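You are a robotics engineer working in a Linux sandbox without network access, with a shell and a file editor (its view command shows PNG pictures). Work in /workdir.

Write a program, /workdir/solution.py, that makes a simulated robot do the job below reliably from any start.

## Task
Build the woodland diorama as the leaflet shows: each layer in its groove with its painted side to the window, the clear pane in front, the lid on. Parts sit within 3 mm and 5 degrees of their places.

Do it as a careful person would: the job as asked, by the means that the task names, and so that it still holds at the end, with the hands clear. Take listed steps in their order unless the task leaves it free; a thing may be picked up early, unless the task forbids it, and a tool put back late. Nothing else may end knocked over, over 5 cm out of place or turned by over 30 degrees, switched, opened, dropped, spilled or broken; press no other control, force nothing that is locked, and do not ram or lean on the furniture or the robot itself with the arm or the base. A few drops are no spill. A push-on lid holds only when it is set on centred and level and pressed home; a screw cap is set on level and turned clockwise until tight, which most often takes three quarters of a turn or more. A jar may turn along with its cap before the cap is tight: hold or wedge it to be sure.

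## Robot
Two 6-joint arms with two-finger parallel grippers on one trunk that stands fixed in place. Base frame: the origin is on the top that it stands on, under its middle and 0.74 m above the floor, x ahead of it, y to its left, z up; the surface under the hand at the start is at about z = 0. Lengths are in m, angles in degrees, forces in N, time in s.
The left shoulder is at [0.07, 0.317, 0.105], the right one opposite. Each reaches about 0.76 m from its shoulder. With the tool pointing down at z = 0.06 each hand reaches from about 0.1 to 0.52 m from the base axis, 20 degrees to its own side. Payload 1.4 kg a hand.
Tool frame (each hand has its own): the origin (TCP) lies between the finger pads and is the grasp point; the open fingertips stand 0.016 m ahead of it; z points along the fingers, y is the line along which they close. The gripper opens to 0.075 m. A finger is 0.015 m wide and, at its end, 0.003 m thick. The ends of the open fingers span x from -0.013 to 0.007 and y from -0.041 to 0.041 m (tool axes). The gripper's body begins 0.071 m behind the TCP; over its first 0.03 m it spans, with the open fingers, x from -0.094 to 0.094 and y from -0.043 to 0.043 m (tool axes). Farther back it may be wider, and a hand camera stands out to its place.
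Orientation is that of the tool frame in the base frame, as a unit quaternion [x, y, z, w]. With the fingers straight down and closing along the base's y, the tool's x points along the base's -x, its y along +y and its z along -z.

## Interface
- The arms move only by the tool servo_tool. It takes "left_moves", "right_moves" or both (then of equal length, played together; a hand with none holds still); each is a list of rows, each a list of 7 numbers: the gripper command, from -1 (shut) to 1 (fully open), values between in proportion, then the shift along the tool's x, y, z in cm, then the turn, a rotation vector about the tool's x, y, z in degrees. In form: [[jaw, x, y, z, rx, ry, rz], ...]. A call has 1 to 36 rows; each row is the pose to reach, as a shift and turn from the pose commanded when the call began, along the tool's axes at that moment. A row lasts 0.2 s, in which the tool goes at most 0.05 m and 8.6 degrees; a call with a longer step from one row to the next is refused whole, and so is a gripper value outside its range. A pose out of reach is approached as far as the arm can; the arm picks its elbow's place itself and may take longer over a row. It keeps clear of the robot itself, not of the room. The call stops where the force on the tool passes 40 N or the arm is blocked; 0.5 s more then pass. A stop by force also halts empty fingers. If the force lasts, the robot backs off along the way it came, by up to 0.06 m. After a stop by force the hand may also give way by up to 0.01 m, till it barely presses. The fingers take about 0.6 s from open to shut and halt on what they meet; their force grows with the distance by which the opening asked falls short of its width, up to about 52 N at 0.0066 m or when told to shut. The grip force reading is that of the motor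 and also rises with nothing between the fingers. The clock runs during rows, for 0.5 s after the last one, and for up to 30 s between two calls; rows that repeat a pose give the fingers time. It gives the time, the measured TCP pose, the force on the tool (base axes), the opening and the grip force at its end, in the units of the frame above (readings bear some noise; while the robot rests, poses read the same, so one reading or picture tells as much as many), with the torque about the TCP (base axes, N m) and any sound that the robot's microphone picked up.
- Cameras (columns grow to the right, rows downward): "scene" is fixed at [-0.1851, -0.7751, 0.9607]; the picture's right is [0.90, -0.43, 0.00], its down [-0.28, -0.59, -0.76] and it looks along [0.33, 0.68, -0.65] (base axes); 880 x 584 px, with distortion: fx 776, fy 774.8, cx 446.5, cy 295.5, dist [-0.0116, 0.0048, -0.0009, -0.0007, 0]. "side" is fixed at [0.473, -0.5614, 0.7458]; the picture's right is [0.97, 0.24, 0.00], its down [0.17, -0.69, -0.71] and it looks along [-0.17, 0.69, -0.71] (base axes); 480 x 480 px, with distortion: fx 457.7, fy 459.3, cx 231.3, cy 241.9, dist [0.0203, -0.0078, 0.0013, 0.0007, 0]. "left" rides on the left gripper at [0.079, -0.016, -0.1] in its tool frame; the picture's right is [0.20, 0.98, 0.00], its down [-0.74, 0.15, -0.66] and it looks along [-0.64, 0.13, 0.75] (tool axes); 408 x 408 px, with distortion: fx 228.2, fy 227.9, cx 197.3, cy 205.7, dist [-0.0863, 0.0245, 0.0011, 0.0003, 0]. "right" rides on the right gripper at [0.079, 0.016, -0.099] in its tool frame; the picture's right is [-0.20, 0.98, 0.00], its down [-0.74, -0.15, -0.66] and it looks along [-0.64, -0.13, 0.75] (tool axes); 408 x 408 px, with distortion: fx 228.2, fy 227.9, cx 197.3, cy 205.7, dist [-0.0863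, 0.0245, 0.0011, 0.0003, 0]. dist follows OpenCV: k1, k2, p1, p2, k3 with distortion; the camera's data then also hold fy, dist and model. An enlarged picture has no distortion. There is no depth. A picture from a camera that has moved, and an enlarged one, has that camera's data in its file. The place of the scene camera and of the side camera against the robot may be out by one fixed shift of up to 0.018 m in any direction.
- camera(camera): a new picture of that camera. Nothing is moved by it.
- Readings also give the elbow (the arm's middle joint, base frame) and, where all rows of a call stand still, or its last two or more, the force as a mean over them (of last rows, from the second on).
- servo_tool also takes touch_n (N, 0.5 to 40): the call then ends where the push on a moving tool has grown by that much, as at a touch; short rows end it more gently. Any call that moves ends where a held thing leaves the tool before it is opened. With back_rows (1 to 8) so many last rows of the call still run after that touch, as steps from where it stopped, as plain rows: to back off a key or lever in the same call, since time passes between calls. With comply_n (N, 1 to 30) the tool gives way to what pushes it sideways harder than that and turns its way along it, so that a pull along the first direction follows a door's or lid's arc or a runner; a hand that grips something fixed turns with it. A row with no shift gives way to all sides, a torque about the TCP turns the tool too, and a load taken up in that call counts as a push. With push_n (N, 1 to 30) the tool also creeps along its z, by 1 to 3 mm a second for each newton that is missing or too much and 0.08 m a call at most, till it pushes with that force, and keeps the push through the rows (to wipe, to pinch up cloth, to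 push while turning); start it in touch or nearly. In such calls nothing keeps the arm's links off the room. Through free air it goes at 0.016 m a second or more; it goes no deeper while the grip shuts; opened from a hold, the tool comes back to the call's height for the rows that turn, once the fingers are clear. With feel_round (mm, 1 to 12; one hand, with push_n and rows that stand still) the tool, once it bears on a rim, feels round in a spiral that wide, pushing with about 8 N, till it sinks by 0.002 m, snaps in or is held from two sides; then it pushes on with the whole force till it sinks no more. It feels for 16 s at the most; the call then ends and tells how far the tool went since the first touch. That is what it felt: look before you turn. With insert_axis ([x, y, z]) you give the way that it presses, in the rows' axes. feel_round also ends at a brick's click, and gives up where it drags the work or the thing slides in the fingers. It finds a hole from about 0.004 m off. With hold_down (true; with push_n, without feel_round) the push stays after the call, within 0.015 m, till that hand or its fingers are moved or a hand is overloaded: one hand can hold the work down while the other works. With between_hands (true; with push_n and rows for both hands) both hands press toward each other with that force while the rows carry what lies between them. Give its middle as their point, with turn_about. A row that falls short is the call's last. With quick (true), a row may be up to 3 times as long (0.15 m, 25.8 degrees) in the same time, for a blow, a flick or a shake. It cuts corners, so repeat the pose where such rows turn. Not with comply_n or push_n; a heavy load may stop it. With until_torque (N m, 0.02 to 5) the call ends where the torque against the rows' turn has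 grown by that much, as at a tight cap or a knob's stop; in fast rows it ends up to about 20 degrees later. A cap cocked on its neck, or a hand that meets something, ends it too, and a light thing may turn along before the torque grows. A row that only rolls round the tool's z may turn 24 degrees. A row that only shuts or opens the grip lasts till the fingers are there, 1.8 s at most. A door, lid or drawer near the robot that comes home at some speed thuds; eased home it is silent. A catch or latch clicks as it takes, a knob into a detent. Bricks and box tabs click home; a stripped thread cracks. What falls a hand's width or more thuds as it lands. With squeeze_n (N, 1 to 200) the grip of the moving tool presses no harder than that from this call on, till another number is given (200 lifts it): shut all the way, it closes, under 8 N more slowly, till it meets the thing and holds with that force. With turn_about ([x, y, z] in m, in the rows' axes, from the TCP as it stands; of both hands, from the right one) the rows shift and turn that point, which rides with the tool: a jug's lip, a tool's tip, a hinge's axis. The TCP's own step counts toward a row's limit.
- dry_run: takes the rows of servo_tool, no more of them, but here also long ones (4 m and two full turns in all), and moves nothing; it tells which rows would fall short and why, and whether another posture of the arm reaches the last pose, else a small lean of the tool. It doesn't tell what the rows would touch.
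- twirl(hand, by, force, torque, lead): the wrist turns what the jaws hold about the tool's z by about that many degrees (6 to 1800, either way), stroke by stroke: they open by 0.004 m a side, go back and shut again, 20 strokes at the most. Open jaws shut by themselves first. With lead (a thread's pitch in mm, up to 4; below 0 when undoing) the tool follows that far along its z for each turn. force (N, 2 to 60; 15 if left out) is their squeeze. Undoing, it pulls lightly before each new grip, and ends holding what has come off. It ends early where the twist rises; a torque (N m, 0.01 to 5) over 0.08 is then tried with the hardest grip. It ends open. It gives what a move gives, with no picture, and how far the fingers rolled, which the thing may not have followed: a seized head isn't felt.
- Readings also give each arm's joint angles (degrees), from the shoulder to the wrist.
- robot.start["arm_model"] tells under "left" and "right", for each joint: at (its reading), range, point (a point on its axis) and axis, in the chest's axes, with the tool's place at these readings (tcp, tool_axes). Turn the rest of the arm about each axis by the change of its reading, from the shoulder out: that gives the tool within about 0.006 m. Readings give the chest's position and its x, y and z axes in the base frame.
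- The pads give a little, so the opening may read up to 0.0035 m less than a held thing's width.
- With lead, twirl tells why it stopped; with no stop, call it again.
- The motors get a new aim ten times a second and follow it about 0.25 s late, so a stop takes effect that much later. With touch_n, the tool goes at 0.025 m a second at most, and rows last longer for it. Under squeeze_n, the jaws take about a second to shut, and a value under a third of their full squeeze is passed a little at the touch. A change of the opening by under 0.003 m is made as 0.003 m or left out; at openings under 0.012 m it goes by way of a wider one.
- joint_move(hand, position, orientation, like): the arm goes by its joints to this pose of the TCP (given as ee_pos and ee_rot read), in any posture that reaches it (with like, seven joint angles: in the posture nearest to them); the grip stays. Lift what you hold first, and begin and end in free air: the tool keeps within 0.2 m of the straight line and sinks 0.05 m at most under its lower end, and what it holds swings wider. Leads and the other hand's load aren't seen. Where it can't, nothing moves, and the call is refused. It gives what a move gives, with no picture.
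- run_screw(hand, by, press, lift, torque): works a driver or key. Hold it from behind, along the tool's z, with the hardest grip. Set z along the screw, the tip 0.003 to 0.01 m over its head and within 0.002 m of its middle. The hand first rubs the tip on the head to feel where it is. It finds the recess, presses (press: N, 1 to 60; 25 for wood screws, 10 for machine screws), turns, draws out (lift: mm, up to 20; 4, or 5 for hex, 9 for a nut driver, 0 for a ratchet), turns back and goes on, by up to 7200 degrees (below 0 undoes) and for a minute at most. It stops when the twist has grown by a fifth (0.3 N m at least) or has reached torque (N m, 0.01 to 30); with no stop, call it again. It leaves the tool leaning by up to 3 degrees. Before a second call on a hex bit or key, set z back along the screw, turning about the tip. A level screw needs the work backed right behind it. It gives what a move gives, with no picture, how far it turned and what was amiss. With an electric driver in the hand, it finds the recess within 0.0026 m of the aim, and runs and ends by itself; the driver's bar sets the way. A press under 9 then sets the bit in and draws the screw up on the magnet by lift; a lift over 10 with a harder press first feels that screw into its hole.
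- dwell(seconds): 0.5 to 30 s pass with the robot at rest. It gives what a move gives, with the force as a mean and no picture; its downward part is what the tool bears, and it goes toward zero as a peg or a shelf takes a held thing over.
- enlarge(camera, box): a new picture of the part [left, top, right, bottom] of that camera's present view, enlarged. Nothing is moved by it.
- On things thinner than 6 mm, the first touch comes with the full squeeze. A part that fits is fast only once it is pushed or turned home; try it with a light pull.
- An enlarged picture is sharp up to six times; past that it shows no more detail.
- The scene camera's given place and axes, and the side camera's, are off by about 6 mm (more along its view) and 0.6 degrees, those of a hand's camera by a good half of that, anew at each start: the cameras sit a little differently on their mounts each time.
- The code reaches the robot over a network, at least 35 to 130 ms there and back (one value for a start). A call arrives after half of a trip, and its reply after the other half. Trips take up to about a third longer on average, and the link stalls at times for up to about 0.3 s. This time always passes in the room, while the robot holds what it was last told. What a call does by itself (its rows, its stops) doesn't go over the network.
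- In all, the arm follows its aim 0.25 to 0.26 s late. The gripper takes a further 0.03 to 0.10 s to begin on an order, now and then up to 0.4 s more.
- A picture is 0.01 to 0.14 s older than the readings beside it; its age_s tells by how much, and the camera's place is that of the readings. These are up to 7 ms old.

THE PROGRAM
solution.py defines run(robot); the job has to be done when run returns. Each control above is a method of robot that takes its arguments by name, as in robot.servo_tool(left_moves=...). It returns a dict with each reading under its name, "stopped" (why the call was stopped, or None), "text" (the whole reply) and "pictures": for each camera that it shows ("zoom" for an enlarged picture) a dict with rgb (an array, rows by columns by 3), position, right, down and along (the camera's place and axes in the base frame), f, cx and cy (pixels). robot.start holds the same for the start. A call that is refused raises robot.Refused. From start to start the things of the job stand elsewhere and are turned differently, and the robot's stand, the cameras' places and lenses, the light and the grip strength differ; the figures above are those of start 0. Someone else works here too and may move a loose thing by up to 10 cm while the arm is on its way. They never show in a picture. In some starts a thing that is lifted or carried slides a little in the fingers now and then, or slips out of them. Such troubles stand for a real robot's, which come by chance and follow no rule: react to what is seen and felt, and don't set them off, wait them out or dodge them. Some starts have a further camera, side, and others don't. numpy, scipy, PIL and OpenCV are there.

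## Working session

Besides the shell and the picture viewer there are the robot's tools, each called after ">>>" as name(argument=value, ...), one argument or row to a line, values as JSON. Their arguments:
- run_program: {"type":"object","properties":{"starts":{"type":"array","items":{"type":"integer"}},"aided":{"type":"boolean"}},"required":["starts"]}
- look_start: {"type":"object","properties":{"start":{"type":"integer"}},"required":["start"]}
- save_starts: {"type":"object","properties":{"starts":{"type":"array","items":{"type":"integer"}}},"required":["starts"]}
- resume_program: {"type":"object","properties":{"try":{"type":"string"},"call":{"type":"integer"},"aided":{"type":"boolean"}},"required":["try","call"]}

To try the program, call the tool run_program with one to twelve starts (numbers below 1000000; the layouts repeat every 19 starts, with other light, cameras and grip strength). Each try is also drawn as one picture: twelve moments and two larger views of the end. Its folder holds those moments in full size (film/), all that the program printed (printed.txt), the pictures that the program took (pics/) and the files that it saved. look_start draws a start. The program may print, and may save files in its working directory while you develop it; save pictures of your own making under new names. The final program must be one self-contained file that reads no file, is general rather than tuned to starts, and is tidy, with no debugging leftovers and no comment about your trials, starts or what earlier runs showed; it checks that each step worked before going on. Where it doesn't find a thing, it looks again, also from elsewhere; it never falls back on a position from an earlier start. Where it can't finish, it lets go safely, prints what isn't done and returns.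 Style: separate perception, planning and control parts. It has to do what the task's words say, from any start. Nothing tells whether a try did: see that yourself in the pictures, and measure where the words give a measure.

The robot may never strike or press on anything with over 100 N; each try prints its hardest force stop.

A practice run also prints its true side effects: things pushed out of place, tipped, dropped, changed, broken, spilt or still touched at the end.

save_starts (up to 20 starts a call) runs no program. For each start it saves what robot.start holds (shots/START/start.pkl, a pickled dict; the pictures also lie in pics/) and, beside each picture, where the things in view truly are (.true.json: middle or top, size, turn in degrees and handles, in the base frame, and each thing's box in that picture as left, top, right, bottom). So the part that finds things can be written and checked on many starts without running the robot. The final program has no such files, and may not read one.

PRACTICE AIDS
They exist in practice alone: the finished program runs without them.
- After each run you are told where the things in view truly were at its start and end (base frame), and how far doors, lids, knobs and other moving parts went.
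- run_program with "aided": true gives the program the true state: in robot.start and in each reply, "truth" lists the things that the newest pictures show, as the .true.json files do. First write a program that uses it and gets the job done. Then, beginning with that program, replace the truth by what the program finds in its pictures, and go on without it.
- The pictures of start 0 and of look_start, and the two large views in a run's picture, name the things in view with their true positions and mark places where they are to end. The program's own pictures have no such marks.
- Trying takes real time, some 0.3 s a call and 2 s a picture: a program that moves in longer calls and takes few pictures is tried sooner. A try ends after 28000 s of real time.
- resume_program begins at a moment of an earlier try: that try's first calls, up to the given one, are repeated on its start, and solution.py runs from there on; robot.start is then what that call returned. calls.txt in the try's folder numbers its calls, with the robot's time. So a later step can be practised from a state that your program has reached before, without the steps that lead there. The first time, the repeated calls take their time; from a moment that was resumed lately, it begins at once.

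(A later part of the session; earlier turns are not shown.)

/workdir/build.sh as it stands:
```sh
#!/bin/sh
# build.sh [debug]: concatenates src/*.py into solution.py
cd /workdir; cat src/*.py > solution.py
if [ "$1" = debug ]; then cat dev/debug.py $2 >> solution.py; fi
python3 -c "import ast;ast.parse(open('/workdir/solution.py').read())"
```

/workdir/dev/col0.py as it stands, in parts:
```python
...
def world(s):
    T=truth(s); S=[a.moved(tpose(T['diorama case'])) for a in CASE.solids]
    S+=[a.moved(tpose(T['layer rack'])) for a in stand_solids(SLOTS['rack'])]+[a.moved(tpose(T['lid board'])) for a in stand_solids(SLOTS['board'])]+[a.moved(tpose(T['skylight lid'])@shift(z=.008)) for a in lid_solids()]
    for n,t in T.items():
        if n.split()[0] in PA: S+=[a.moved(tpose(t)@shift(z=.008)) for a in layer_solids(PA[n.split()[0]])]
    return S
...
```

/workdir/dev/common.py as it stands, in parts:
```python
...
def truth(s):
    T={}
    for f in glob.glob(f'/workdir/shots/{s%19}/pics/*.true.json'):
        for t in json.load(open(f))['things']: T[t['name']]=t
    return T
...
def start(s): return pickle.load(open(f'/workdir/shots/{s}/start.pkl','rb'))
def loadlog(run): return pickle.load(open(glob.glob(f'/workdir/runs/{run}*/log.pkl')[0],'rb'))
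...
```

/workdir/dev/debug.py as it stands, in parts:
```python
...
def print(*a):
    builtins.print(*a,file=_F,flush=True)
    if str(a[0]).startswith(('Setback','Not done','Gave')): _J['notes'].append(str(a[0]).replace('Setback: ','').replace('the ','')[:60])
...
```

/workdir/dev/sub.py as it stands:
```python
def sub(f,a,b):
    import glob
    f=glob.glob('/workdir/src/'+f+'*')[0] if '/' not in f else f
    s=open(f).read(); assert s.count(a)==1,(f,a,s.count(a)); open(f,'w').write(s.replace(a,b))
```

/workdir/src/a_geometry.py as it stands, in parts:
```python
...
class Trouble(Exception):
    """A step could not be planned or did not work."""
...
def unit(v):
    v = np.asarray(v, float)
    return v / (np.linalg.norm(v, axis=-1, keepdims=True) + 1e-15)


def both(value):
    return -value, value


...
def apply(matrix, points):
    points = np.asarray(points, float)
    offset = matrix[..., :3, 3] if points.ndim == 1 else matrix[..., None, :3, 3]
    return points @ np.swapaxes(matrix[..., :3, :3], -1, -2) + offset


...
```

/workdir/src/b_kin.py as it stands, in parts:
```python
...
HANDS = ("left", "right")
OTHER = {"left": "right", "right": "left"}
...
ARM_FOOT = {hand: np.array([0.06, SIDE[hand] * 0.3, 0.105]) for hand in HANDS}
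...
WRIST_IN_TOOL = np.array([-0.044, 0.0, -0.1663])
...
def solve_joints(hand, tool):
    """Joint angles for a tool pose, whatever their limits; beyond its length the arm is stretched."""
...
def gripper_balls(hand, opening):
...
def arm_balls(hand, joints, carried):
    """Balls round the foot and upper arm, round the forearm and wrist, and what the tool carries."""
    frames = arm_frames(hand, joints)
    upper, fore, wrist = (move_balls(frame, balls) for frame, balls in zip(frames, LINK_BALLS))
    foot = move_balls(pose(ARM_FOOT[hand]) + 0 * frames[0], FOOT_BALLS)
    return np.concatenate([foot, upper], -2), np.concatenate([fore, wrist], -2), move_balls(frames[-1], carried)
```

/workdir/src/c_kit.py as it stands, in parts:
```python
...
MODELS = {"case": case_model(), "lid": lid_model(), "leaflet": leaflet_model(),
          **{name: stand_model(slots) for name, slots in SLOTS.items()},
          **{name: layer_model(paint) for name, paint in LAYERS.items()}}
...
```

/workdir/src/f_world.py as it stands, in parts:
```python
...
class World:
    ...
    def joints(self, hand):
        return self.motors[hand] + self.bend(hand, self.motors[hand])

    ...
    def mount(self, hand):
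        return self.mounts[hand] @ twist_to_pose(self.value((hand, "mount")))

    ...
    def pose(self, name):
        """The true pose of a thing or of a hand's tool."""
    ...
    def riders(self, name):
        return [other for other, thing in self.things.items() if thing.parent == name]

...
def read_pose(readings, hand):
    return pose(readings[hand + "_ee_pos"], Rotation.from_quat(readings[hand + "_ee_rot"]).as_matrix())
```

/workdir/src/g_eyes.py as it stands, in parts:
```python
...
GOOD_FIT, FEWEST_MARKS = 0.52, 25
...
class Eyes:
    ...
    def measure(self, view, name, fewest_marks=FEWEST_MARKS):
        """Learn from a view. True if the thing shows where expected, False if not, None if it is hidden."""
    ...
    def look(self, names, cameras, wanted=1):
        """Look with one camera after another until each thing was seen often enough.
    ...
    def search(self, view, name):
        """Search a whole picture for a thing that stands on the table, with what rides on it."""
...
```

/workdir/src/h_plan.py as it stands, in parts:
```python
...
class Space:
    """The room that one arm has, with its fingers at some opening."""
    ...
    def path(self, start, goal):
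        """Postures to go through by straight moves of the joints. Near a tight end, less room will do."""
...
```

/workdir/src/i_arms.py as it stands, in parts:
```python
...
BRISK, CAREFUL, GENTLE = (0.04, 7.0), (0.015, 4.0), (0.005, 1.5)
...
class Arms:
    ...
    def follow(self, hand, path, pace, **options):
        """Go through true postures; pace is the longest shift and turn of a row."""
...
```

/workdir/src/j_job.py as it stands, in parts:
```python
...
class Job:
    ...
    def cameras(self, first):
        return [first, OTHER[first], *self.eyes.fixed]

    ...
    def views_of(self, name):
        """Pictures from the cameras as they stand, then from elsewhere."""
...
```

```bash
cd /workdir && grep -n -A60 "^pick" runs/010_start2/debug.txt | cut -c1-330 | head -30; grep -v "fit#\|call" runs/010_start3/debug.txt | cut -c1-150 | sed -n 14,80p
```

```text
72:pick ['blue layer'] t=31.7 real=39 call=16
73-      call17 left rows16 lag [-12.7 -17.   13.6  -5.3  17.2  19.6] strain 51.2 F [-1.4, 0.2, -1.0] w 0.0751 stopped in row 11 (left hand): the arm was blocked (upper arm on something outside); the commanded pose is now the measured one
74-      TEXT the left upper arm leant on something, up to 57 N / hardest press of base, trunk or arm so far: 41 N / stops so far: 1 / stopped in row 11 (left hand): the arm was blocked (upper arm on something outside); the commanded pose is now the measured one
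75-Setback: the left arm was stopped: stopped in row 11 (left hand): the arm was blocked (upper arm on something outside); the commanded pose is now the measured one.
76-take_stock ['blue layer'] t=41.9 real=45 call=17
77-locate ['case'] t=41.9 real=45 call=17
78-    fit#51 right case 0.71 n613 c0.73/241 [-0.3  0.7  0.3  0.1  0.  -0.5]
79-locate ['rack'] t=41.9 real=46 call=18
80-    fit#52 left rack 0.00 n0 c-1.00/0 [0. 0. 0. 0. 0. 0.]
81-    fit#53 left rack 0.00 n0 c-1.00/0 [0. 0. 0. 0. 0. 0.]
82-    fit#54 left rack 0.40 n102 c0.12/178 [39.4 33.2 -0.1  0.   0.  -4.4]
83-    fit#55 left rack 0.00 n0 c-1.00/0 [0. 0. 0. 0. 0. 0.]
84-    fit#56 right rack 0.79 n60 c0.86/60 [-0.6  6.2  1.3  0.1  0.1  1.2]
85-    fit#57 right rack 0.00 n0 c-1.00/0 [0. 0. 0. 0. 0. 0.]
86-    fit#58 right rack 0.00 n0 c-1.00/0 [0. 0. 0. 0. 0. 0.]
87-    fit#59 right rack 0.00 n0 c-1.00/0 [0. 0. 0. 0. 0. 0.]
88-    fit#60 right rack 0.00 n0 c-1.00/0 [0. 0. 0. 0. 0. 0.]
89-    fit#61 scene rack 0.71 n702 c0.75/1030 [ 0.  -0.7 -0.1  0.   0.  -0.3]
90:pick ['blue layer'] t=41.9 real=51 call=21
91-      call22 left rows8 lag [-12.2 -17.1  12.6  -5.4  16.   17.8] strain 49.0 F [0.5, -1.2, -0.8] w 0.0751 stopped in row 3 (left hand): the arm was blocked (upper arm on something outside); the commanded pose is now the measured one
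92-      TEXT the left upper arm leant on something, up to 46 N / hardest press of base, trunk or arm so far: 44 N / stops so far: 2 / stopped in row 3 (left hand): the arm was blocked (upper arm on something outside); the commanded pose is now the measured one
93-Setback: the left arm was stopped: stopped in row 3 (left hand): the arm was blocked (upper arm on something outside); the commanded pose is now the measured one.
94-take_stock ['blue layer'] t=47.6 real=54 call=22
95-locate ['case'] t=47.6 real=54 call=22
96-    fit#62 right case 0.71 n617 c0.76/247 [0.2 0.2 0.1 0.1 0.1 0. ]
97-locate ['rack'] t=47.6 real=55 call=23
98-    fit#63 left rack 0.00 n0 c-1.00/0 [0. 0. 0. 0. 0. 0.]
99-    fit#64 left rack 0.00 n0 c-1.00/0 [0. 0. 0. 0. 0. 0.]
100-    fit#65 right rack 0.78 n60 c0.87/57 [-0.4  7.4  1.1  0.1  0.1  1.3]
101-    fit#66 right rack 0.00 n0 c-1.00/0 [0. 0. 0. 0. 0. 0.]
  settled 1.4 in 3
  grip left pinch [ 0.2 -0.  87.2] z [0.26, 0.0, -0.97] w 0.0031 55.0
  off seat [  1.3  -0.1 112.9   7.3   0.3   0.1] in hand [ 1.1  0.1  0.1 -0.2 -0.2 -0.2]
  off seat [ 0.3  2.6 87.9  4.2  0.4  0.1] in hand [ 1.2  0.   0.1 -0.2  0.  -0.2]
  settled 1.1 in 1
  off seat [-0.6  0.  69.5  2.   0.5  0.2] in hand [ 1.1  0.   0.  -0.2  0.2 -0.2]
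  SEATED blue layer [ 0.1 -0.1 -0.2 -0.1  0.   0. ]
  settled 0.8 in 1
  grip left pinch [48.5  0.  87.6] z [0.35, -0.0, -0.94] w 0.0032 54.8
  off seat [ -2.    2.1 113.4   0.1   0.3  -0.3] in hand [ 0.2  0.2  0.1  0.  -0.3  0. ]
  off seat [-0.9  0.6 87.6  0.   0.3 -0.2] in hand [ 0.5  0.1  0.3 -0.1 -0.2  0. ]
  settled 0.9 in 1
  off seat [-0.1  0.4 71.3  0.   0.3 -0.1] in hand [ 0.4  0.1  0.2 -0.1 -0.3  0. ]
  SEATED purple layer [ 0.4  0.  -0.1 -0.2  0.1  0. ]
  settled 1.4 in 2
  grip left pinch [-52.7   0.   85.7] z [0.94, -0.0, -0.34] w 0.0032 54.8
  off seat [ -1.6   2.9 114.8   1.1   0.   -0.6] in hand [ 0.5  0.2  1.3  0.2  0.1 -0.1]
  off seat [-0.6 -2.3 88.8 -0.1  0.  -0.3] in hand [ 0.1  0.2  1.4  0.2  0.2 -0.1]
  settled 0.6 in 1
  off seat [ 0.  -0.5 73.   0.1 -0.3  0. ] in hand [ 0.6  0.   2.1  0.1  0.1 -0.2]
  SEATED teal layer [ 0.   0.  -0.1  0.   0.5  0.1]
  settled 0.6 in 1
  grip left pinch [24.9 -0.  87.4] z [0.35, -0.0, -0.94] w 0.0031 55.0
  off seat [  2.9   0.9 113.3   0.    0.    0.4] in hand [ 1.2  0.   0.1 -0.1 -0.3  0. ]
  off seat [-0.3 -0.3 88.7  0.1  0.3  0.2] in hand [ 1.3  0.   0.3  0.  -0.4  0. ]
  settled 1.2 in 1
  off seat [ 0.2  0.2 72.   0.2  0.3  0.1] in hand [ 1.2  0.   0.6  0.  -0.4  0. ]
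  SEATED green layer [ 0.1  0.  -0.4 -0.2 -0.2 -0.1]
  settled 0.6 in 1
  grip left pinch [48.4 -0.  88.3] z [0.35, 0.0, -0.94] w 0.0032 54.7
  off seat [ -0.2  -0.4 114.7   0.1   0.1   0. ] in hand [ 0.6  0.1  1.4  0.  -0.2 -0.1]
  off seat [-0.1 -0.9 88.   0.1  0.2  0.1] in hand [ 1.4  0.1  1.4  0.  -0.2 -0.1]
  settled 1.0 in 0
  off seat [-0.6 -0.4 71.5  0.2  0.6 -0.1] in hand [ 0.9  0.2  1.5  0.   0.1 -0.1]
  SEATED yellow layer [ 0.   0.  -0.6 -0.1  0.  -0.1]
  settled 0.7 in 1
  grip left pinch [ 0.4 -0.  88.6] z [0.35, 0.0, -0.94] w 0.0031 55.4
  off seat [ -1.7   0.8 112.8   0.2   0.4   0. ] in hand [ 0.9  0.   0.3  0.  -0.3  0. ]
  off seat [-1.1  1.  88.5  0.3  0.   0.1] in hand [ 0.9 -0.1  0.5  0.  -0.4  0. ]
  settled 0.7 in 1
  off seat [-0.6  0.3 71.8  0.2  0.1  0. ] in hand [ 0.7 -0.1  0.5  0.  -0.2  0. ]
  SEATED red layer [-0.1 -0.2 -0.7  0.2 -0.1  0. ]
  settled 1.1 in 0
  grip left pinch [25.6 -0.  88.8] z [0.35, 0.0, -0.94] w 0.0031 55.1
  off seat [ -1.   -1.5 113.5   0.1   0.2  -0.3] in hand [ 0.1  0.   0.1  0.1 -0.1  0. ]
  off seat [ 0.5 -0.2 88.5  0.2 -0.1  0. ] in hand [ 0.   0.1  0.4  0.1 -0.1  0. ]
  settled 0.8 in 0
  off seat [-0.3  0.4 72.   0.2  0.2  0.1] in hand [-0.1  0.1  0.3  0.2  0.   0. ]
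  SEATED black layer [ 0.2 -0.1 -0.9  0.1  0.   0. ]
Setback: the right hand has nowhere to look from.
Setback: the right hand has nowhere to look from.
Setback: the right hand has nowhere to look from.
Setback: the right hand has nowhere to look from.
Setback: the right hand has nowhere to look from.
Setback: the right hand has nowhere to look from.
Setback: the right hand has nowhere to look from.
  File "solution.py", line 1764, in run
    try: _run(_Spy(robot))
         ~~~~^^^^^^^^^^^^^
  File "solution.py", line 1704, in run
    Job(robot).build()
    ~~~~~~~~~~~~~~~~^^
  File "solution.py", line 1698, in build
    raise Trouble(f"the {name} could not be put in place")
<run_path>.Trouble: the clear pane could not be put in place

left offset [0.53, -0.67, -0.65, 2.89, 1.04, -0.62] sag [0.0, 0.04, 0.23, 0.57, -0.96, -0.02] slack [0.0, 0.15, -0.01, 0.12, 0.22, -0.32] [-3.9  0.2  
```

View /workdir/runs/010_start2/film.png

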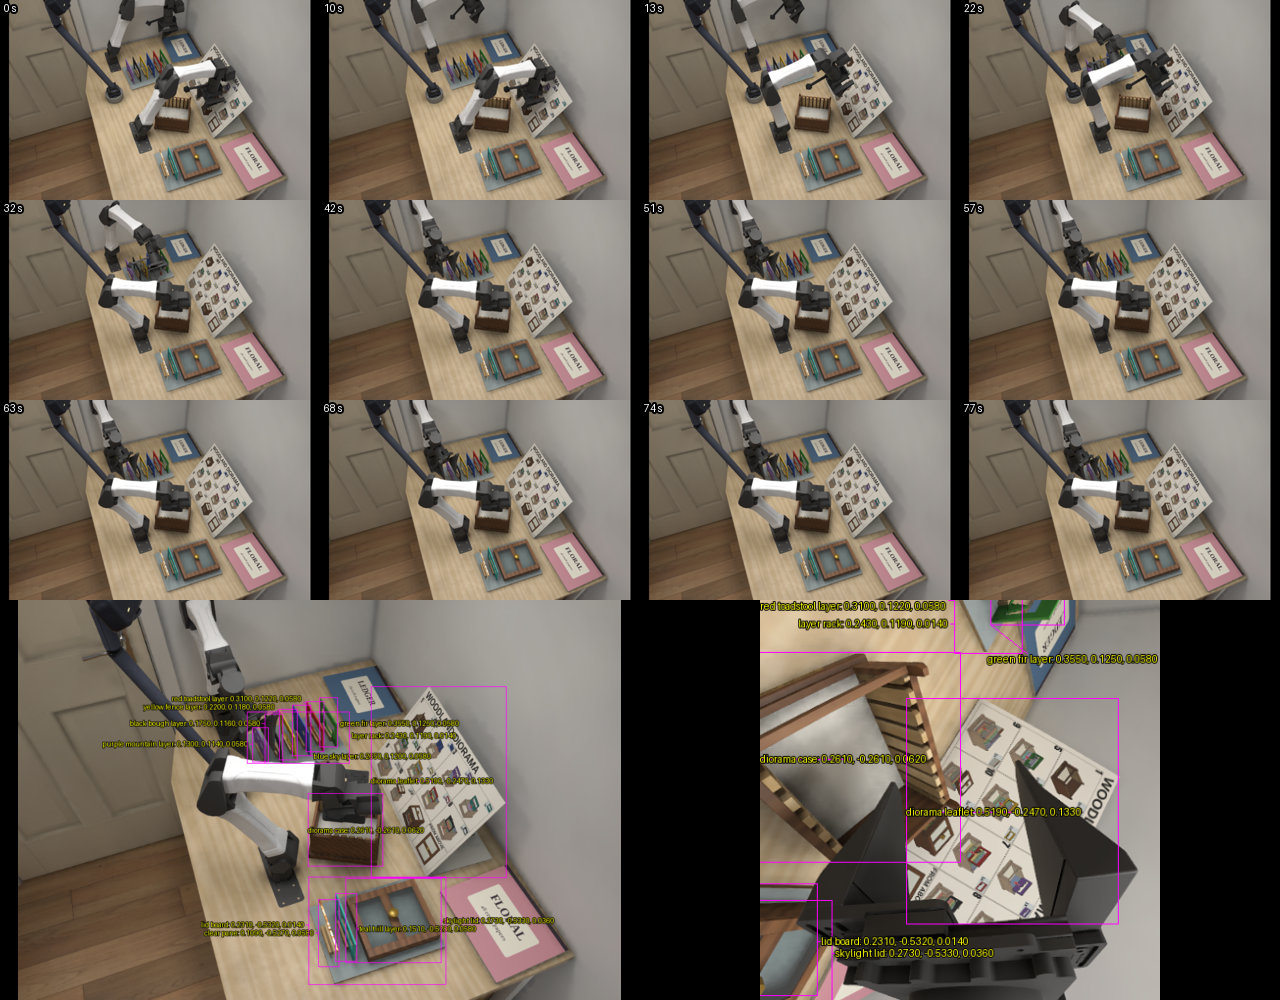

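```bash
cd /workdir/dev && export OMP_NUM_THREADS=1 OPENBLAS_NUM_THREADS=1; cat > t_wall.py <<'E'
from common import *
L=loadlog('010_start2')
k,aim,r,n=L['calls'][-1]
q=solve_joints('left',read_pose(r,'left')); b=np.concatenate(arm_balls('left',q,gripper_balls('left',.075)))
print(q,r['left_elbow'],(b[:,1]+b[:,3]).max())
for s in range(19):
    T=truth(s); S=start(s); o=f'{s:2d} '
    for n in 'floral paper pad','ledger paper pad','door lever','diorama leaflet','layer rack','diorama case','lid board':
        o+=f"{n.split()[0][:3]}{n.split()[1][:2]} {T[n]['centre'][0]:.2f},{T[n]['centre'][1]:.2f} " if n in T else ' '*5+'-'+' '*10
    print(o,np.round(S['left_ee_pos'][:2],2),np.round(S['right_ee_pos'][:2],2),set(T)-{'floral paper pad','ledger paper pad','door lever','diorama leaflet'}-set(truth(4)) or '')
E
python3 t_wall.py
```

```text
[-87.8724 -26.6951 129.1395  20.4966  12.5875 -21.5528] [0.056, 0.398, 0.341] 0.4585322248029507
 0 flopa 0.63,-0.33      -          doole -0.11,0.77 diole 0.63,0.05 layra 0.32,0.40 dioca 0.36,0.14 lidbo 0.34,-0.22  [0.16 0.54] [ 0.4 -0.3] 
 1 flopa 0.63,-0.33      -          doole -0.11,0.77 diole 0.62,0.05 layra 0.31,0.42 dioca 0.30,0.12 lidbo 0.35,-0.22  [0.16 0.54] [ 0.4 -0.3] 
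 2 flopa 0.53,-0.62 ledpa 0.53,0.26      -          diole 0.52,-0.25 layra 0.24,0.12 dioca 0.26,-0.26 lidbo 0.23,-0.53  [0.4 0.3] [ 0.4 -0.3] 
 3 flopa 0.63,-0.33      -          doole -0.11,0.77      -          layra 0.34,0.37 dioca 0.27,0.12 lidbo 0.34,-0.21  [0.16 0.54] [ 0.4 -0.3] 
 4 flopa 0.58,-0.57 ledpa 0.58,0.31      -               -          layra 0.28,0.11 dioca 0.40,-0.10 lidbo 0.31,-0.43  [0.4 0.3] [ 0.2  -0.52] 
 5 flopa 0.58,-0.57 ledpa 0.58,0.31      -          diole 0.58,-0.17 layra 0.27,0.15 dioca 0.28,-0.21 lidbo 0.27,-0.46  [0.4 0.3] [ 0.4 -0.3] 
 6 flopa 0.63,-0.33      -          doole -0.11,0.77      -          layra 0.33,0.42 dioca 0.36,0.13 lidbo 0.33,-0.24  [0.19 0.62] [ 0.4 -0.3] 
 7 flopa 0.53,-0.62 ledpa 0.53,0.26      -          diole 0.53,-0.24 layra 0.23,0.07 dioca 0.28,-0.26 lidbo 0.27,-0.54  [0.4 0.3] [ 0.4 -0.3] 
 8 flopa 0.63,-0.33      -          doole -0.11,0.77 diole 0.63,0.08 layra 0.30,0.42 dioca 0.40,0.10 lidbo 0.34,-0.22  [0.16 0.54] [ 0.4 -0.3] 
 9 flopa 0.58,-0.57 ledpa 0.58,0.31      -               -          layra 0.26,0.08 dioca 0.34,-0.23 lidbo 0.28,-0.49  [0.4 0.3] [ 0.18 -0.53] 
10 flopa 0.63,-0.33      -          doole -0.11,0.77      -          layra 0.31,0.37 dioca 0.37,0.13 lidbo 0.33,-0.24  [0.16 0.54] [ 0.4 -0.3] 
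11 flopa 0.58,-0.57 ledpa 0.58,0.31      -          diole 0.56,-0.15 layra 0.26,0.09 dioca 0.24,-0.22 lidbo 0.27,-0.50  [0.4 0.3] [ 0.4 -0.3] 
12 flopa 0.63,-0.33      -          doole -0.11,0.77 diole 0.63,0.08 layra 0.34,0.41 dioca 0.26,0.12 lidbo 0.35,-0.20  [0.16 0.54] [ 0.4 -0.3] 
13 flopa 0.63,-0.33      -          doole -0.11,0.77 diole 0.62,0.06 layra 0.32,0.42 dioca 0.39,0.13 lidbo 0.36,-0.21  [0.16 0.54] [ 0.4 -0.3] 
14 flopa 0.63,-0.33      -          doole -0.11,0.77 diole 0.62,0.04 layra 0.36,0.38 dioca 0.32,0.11 lidbo 0.32,-0.25  [0.16 0.54] [ 0.4 -0.3] 
15 flopa 0.63,-0.33      -          doole -0.11,0.77 diole 0.62,0.06 layra 0.33,0.42 dioca 0.24,0.12 lidbo 0.31,-0.23  [0.16 0.54] [ 0.4 -0.3] 
16 flopa 0.63,-0.33      -          doole -0.11,0.77 diole 0.62,0.05 layra 0.32,0.41 dioca 0.39,0.13 lidbo 0.36,-0.20  [0.19 0.63] [ 0.4 -0.3] 
17 flopa 0.58,-0.57 ledpa 0.58,0.31      -          diole 0.57,-0.16 layra 0.31,0.12 dioca 0.23,-0.21 lidbo 0.29,-0.47  [0.4 0.3] [ 0.4 -0.3] 
18 flopa 0.58,-0.57 ledpa 0.58,0.31      -          diole 0.56,-0.20 layra 0.25,0.09 dioca 0.28,-0.21 lidbo 0.29,-0.47  [0.4 0.3] [ 0.4 -0.3] 
```

```bash
cd /workdir/dev && python3 - <<'E'
from sub import sub
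sub('h_','''    """The table, walls just beyond the work, and the space in which things not yet found may stand."""
    points = np.concatenate([[(0.5, -0.56, 0), (0.5, 0.56, 0)]] + [
        apply(world.pose(name), MODELS[name].bounds) for name in world.riders(None)])
    far, left, right = points[:, 0].max(), points[:, 1].max() + 0.1, points[:, 1].min() - 0.1
''','''    """The table, walls just beyond all that is known to be in the room, and the space where missing things may stand."""
    points = np.concatenate([[(0.5, 0, 0), *ARM_FOOT.values()], [view.pose[:3, 3] for view in world.cameras.values()]]
                            + [apply(world.pose(name), MODELS[name].bounds) for name in world.riders(None)])
    far, left, right = points[:, 0].max(), points[:, 1].max() + 0.14, points[:, 1].min() - 0.14
''')
E
cat > t_cam.py <<'E'
from common import *
for s in range(38):
    S=start(s); print(s,{k:np.round(v['position'],2).tolist() for k,v in S['pictures'].items()})
E
python3 t_cam.py | head -24
```

```text
0 {'scene': [-0.19, -0.78, 0.96], 'right': [0.32, -0.28, 0.23], 'left': [0.08, 0.52, 0.23], 'side': [0.47, -0.56, 0.75]}
1 {'scene': [-0.03, -0.75, 1.05], 'right': [0.32, -0.28, 0.23], 'left': [0.08, 0.52, 0.23], 'side': [-0.62, -0.91, 1.15]}
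2 {'scene': [-0.06, -0.97, 1.2], 'right': [0.32, -0.28, 0.23], 'left': [0.32, 0.28, 0.23], 'side': [-0.3, 0.0, 1.42]}
3 {'scene': [-0.2, -0.39, 0.76], 'right': [0.32, -0.28, 0.23], 'left': [0.08, 0.52, 0.23], 'side': [-0.58, -0.82, 1.24]}
4 {'scene': [0.5, -1.45, 1.11], 'right': [0.12, -0.5, 0.23], 'left': [0.32, 0.28, 0.23], 'side': [0.06, -0.09, 1.08]}
5 {'scene': [-0.32, -0.89, 1.06], 'right': [0.32, -0.28, 0.23], 'left': [0.32, 0.28, 0.23], 'side': [-0.85, -1.69, 1.26]}
6 {'scene': [-0.13, -0.46, 0.82], 'right': [0.32, -0.28, 0.23], 'left': [0.11, 0.61, 0.22], 'side': [-0.44, -0.94, 1.31]}
7 {'scene': [-0.37, -0.66, 0.84], 'right': [0.32, -0.28, 0.23], 'left': [0.32, 0.28, 0.22], 'side': [-0.58, -1.18, 0.6]}
8 {'scene': [-0.12, -0.66, 1.11], 'right': [0.32, -0.28, 0.23], 'left': [0.08, 0.52, 0.23], 'side': [0.62, -0.94, 1.41]}
9 {'scene': [-0.02, -0.74, 0.88], 'right': [0.1, -0.51, 0.23], 'left': [0.32, 0.28, 0.22], 'side': [-0.58, -0.99, 1.43]}
10 {'scene': [-0.31, -0.48, 0.66], 'right': [0.32, -0.28, 0.23], 'left': [0.08, 0.52, 0.23], 'side': [-0.96, -1.16, 1.49]}
11 {'scene': [-0.51, -1.21, 1.32], 'right': [0.32, -0.28, 0.23], 'left': [0.32, 0.28, 0.23], 'side': [-0.1, -0.16, 1.1]}
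12 {'scene': [-0.18, -0.38, 0.78], 'right': [0.32, -0.28, 0.23], 'left': [0.08, 0.52, 0.23], 'side': [-0.56, -0.8, 1.26]}
13 {'scene': [-0.36, -1.06, 1.16], 'right': [0.32, -0.28, 0.23], 'left': [0.08, 0.52, 0.23], 'side': [0.56, -0.83, 0.93]}
14 {'scene': [-0.53, -0.82, 1.31], 'right': [0.32, -0.28, 0.23], 'left': [0.08, 0.52, 0.23], 'side': [0.06, -0.53, 0.8]}
15 {'scene': [-0.13, -0.51, 0.77], 'right': [0.32, -0.28, 0.23], 'left': [0.08, 0.52, 0.23], 'side': [-0.65, -1.33, 1.55]}
16 {'scene': [-0.32, -0.82, 1.43], 'right': [0.32, -0.28, 0.23], 'left': [0.11, 0.61, 0.22], 'side': [-0.07, -0.38, 0.88]}
17 {'scene': [-0.44, -1.14, 1.36], 'right': [0.32, -0.28, 0.23], 'left': [0.32, 0.28, 0.23], 'side': [0.4, -1.03, 1.08]}
18 {'scene': [-0.11, 0.32, 0.96], 'right': [0.32, -0.28, 0.23], 'left': [0.32, 0.28, 0.23], 'side': [0.47, 0.31, 0.96]}
19 {'scene': [-0.38, -0.65, 0.96], 'right': [0.32, -0.28, 0.23], 'left': [0.08, 0.52, 0.23], 'side': [0.34, -0.88, 0.95]}
20 {'scene': [-0.13, -0.28, 0.91], 'right': [0.32, -0.28, 0.23], 'left': [0.08, 0.52, 0.23], 'side': [0.61, 0.52, 0.91]}
21 {'scene': [-0.08, -0.81, 0.87], 'right': [0.32, -0.28, 0.23], 'left': [0.32, 0.28, 0.23], 'side': [-0.68, -1.06, 1.39]}
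22 {'scene': [-0.16, -0.51, 0.66], 'right': [0.32, -0.28, 0.23], 'left': [0.08, 0.52, 0.23], 'side': [-0.52, -1.04, 1.04]}
23 {'scene': [0.56, 0.33, 0.89], 'right': [0.12, -0.5, 0.23], 'left': [0.32, 0.28, 0.23], 'side': [-0.13, -0.56, 0.89]}
```

```bash
cd /workdir/dev && python3 - <<'E'
from sub import sub
sub('h_','''    points = np.concatenate([[(0.5, 0, 0), *ARM_FOOT.values()], [view.pose[:3, 3] for view in world.cameras.values()]]
                            + [apply(world.pose(name), MODELS[name].bounds) for name in world.riders(None)])
    far, left, right = points[:, 0].max(), points[:, 1].max() + 0.14, points[:, 1].min() - 0.14
''','''    points = np.concatenate([[(0.5, 0, 0), *ARM_FOOT.values()]] + [
        apply(world.pose(name), MODELS[name].bounds) for name in world.riders(None)])
    sides = np.concatenate([points[:, 1:2] + both(0.14)] + [
        view.pose[1:2, 3:] + both(0.11 * (name in HANDS)) for name, view in world.cameras.items()])
    far, left, right = points[:, 0].max(), sides.max(), sides.min()
''')
sub('h_','''    best, best_merit = None, -np.inf
    for index in np.argsort(-merit - 4 * shown.mean(1))[:600]:
        if merit''','''    apart = cKDTree(partner[..., :3].reshape(-1, 3)).query(apply(tools, [(0, 0, 0), WRIST_IN_TOOL]))[0].min(1) > 0.08
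    ranking = np.argsort(-merit - 4 * shown.mean(1))
    best, best_merit = None, -np.inf
    for index in ranking[apart[ranking]]:
        if merit''')
sub('h_','''    joints, cameras = np.r_[[world.joints(hand)], joints], np.r_[[world.pose(hand)], tools] @ world.mount(hand)
''','''    joints, tools = np.r_[[world.joints(hand)], joints], np.r_[[world.pose(hand)], tools]
    cameras = tools @ world.mount(hand)
''')
sub('h_','''    merit += liking(unit(away)) if liking else 0
''','''    merit += liking(unit(away)) + 0.3 * (np.arange(len(joints)) == 0)
''')
sub('h_','liking=None, partner_postures=None','liking, partner_postures=()')
sub('h_','*(partner_postures if partner_postures is not None else ())]','*partner_postures]')
sub('a_','import ConvexHull','import ConvexHull, cKDTree')
sub('i_','''        space = Space(self.world, hand, self.world.opening[hand])
        self.follow(hand, space.path(self.world.joints(hand), joints)[1:], BRISK)''','''        if not np.allclose(joints, self.world.joints(hand)):
            space = Space(self.world, hand, self.world.opening[hand])
            self.follow(hand, space.path(self.world.joints(hand), joints)[1:], BRISK)''')
sub('g_','def look(self, names, cameras, wanted=1):','def look(self, names, cameras, wanted=1, fewest_marks=FEWEST_MARKS):')
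sub('g_','(camera, name) >= FEWEST_MARKS for','(camera, name) >= fewest_marks for')
sub('g_','verdict = self.measure(view, name)','verdict = self.measure(view, name, fewest_marks)')
sub('j_','''        self.world.missing.add(name)
        if not any(self.eyes.measure(view, name, 4 * FEWEST_MARKS) or self.eyes.search(view, name)
                   for view in self.views_of(name)):
            raise Trouble(f"the {name} is not to be found")
        self.world.missing.discard(name)
''','''        if not self.eyes.look([name], self.cameras(self.nearest_hand(name)), fewest_marks=5 * FEWEST_MARKS)[0]:
            self.world.missing.add(name)
            if not any(self.eyes.search(view, name) for view in self.views_of(name)):
                raise Trouble(f"the {name} is not to be found")
''')
sub('j_','''        world, eyes = self.world, self.eyes
        near = "left" if world.pose(name)[1, 3] > 0 else "right"
        yield from map(eyes.whole, self.cameras(near))''','''        world, eyes, near = self.world, self.eyes, self.nearest_hand(name)
        yield from map(eyes.whole, [*eyes.fixed, near, OTHER[near]])''')
sub('j_','''    def cameras(self, first):''','''    def nearest_hand(self, name):
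        return "left" if self.world.pose(name)[1, 3] > 0 else "right"

    def cameras(self, first):''')
E
cd ..; ./build.sh debug
```

```text
(no output)
```

>>> run_program(
  starts=[2,0],
)

```text
start 2: the program ran to its end; ended at 467 s after 278 calls; force stops 0; side effects: none; picture: runs/011_start2/film.png
truly, at the start (base frame, m): diorama case middle [0.261, -0.261, 0.062], turned -119.0 degrees; blue sky layer middle [0.265, 0.12, 0.058], turned -87.0 degrees; purple mountain layer middle [0.13, 0.114, 0.058], turned -87.0 degrees; teal hill layer middle [0.151, -0.528, 0.058], turned -92.0 degrees; green fir layer middle [0.355, 0.125, 0.058], turned -87.0 degrees; yellow fence layer middle [0.22, 0.118, 0.058], turned -87.0 degrees; red toadstool layer middle [0.31, 0.122, 0.058], turned -87.0 degrees; black bough layer middle [0.175, 0.116, 0.058], turned -87.0 degrees; clear pane middle [0.109, -0.527, 0.058], turned -92.0 degrees; skylight lid middle [0.273, -0.533, 0.036], turned -92.0 degrees; diorama leaflet middle [0.519, -0.247, 0.133], turned -93.0 degrees; ledger paper pad middle [0.53, 0.26, 0.006], turned -93.0 degrees; layer rack middle [0.243, 0.119, 0.014], turned -87.0 degrees; lid board middle [0.231, -0.532, 0.014], turned -92.0 degrees; floral paper pad middle [0.53, -0.625, 0.006], turned -88.0 degrees
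truly, at the end (base frame, m): diorama case middle [0.261, -0.261, 0.062], turned -119.0 degrees; blue sky layer middle [0.323, -0.294, 0.072], turned -119.0 degrees; purple mountain layer middle [0.305, -0.285, 0.072], turned -119.0 degrees; teal hill layer middle [0.287, -0.275, 0.072], turned -119.0 degrees; green fir layer middle [0.271, -0.265, 0.072], turned -119.0 degrees; yellow fence layer middle [0.252, -0.257, 0.072], turned -119.0 degrees; red toadstool layer middle [0.236, -0.246, 0.072], turned -119.0 degrees; black bough layer middle [0.217, -0.237, 0.072], turned -119.0 degrees; clear pane middle [0.2, -0.227, 0.072], turned -119.0 degrees; skylight lid middle [0.26, -0.261, 0.125], turned -119.0 degrees; diorama leaflet middle [0.519, -0.247, 0.133], turned -93.0 degrees; ledger paper pad middle [0.53, 0.26, 0.006], turned -93.0 degrees; lid board middle [0.231, -0.532, 0.014], turned -92.0 degrees; layer rack middle [0.243, 0.119, 0.014], turned -87.0 degrees; floral paper pad middle [0.53, -0.625, 0.006], turned -88.0 degrees
done=9 real=478 cpu=56 calls=278

start 0: the program ran to its end; ended at 160 s after 58 calls; force stops 0; side effects: none; picture: runs/011_start0/film.png
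truly, at the start (base frame, m): diorama case middle [0.358, 0.141, 0.062], turned -93.0 degrees; blue sky layer middle [0.339, 0.395, 0.058], turned -103.0 degrees; purple mountain layer middle [0.207, 0.426, 0.058], turned -103.0 degrees; teal hill layer middle [0.258, -0.196, 0.058], turned -106.0 degrees; green fir layer middle [0.427, 0.374, 0.058], turned -103.0 degrees; yellow fence layer middle [0.295, 0.406, 0.058], turned -103.0 degrees; red toadstool layer middle [0.383, 0.385, 0.058], turned -103.0 degrees; black bough layer middle [0.251, 0.416, 0.058], turned -103.0 degrees; clear pane middle [0.218, -0.185, 0.058], turned -106.0 degrees; skylight lid middle [0.375, -0.229, 0.036], turned -106.0 degrees; lid board middle [0.335, -0.218, 0.014], turned -106.0 degrees; layer rack middle [0.317, 0.4, 0.014], turned -103.0 degrees; floral paper pad middle [0.63, -0.325, 0.006], turned -88.0 degrees; door lever middle [-0.111, 0.772, 0.281], turned to -0.0 degrees (shut 0.0, open 40.0); diorama leaflet middle [0.633, 0.05, 0.133], turned -90.0 degrees
truly, at the end (base frame, m): diorama case middle [0.358, 0.141, 0.062], turned -93.0 degrees; blue sky layer middle [0.428, 0.139, 0.072], turned -93.0 degrees; purple mountain layer middle [0.207, 0.426, 0.058], turned -103.0 degrees; teal hill layer middle [0.258, -0.196, 0.058], turned -106.0 degrees; green fir layer middle [0.427, 0.374, 0.058], turned -103.0 degrees; yellow fence layer middle [0.295, 0.406, 0.058], turned -103.0 degrees; red toadstool layer middle [0.383, 0.385, 0.058], turned -103.0 degrees; black bough layer middle [0.251, 0.416, 0.058], turned -103.0 degrees; clear pane middle [0.218, -0.185, 0.058], turned -106.0 degrees; skylight lid middle [0.375, -0.229, 0.036], turned -106.0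 degrees; diorama leaflet middle [0.633, 0.05, 0.133], turned -90.0 degrees; lid board middle [0.335, -0.218, 0.014], turned -106.0 degrees; layer rack middle [0.317, 0.4, 0.014], turned -103.0 degrees
truly, parts that move: door lever turns from 0 (shut) to 40 (open) degrees: -0 at the start, -0 to -0 on the way, -0 at the end
done=1 real=207 cpu=99 calls=58 left hand has nowhere to look from. | left hand has nowhere to look from. | left hand has nowhere to look from. | left hand has nowhere to look from. | left hand has nowhere to look from. | left hand has nowhere to look from. | left hand has nowhere to look from. | EXC Trouble('the purple layer could not be put in place')
```

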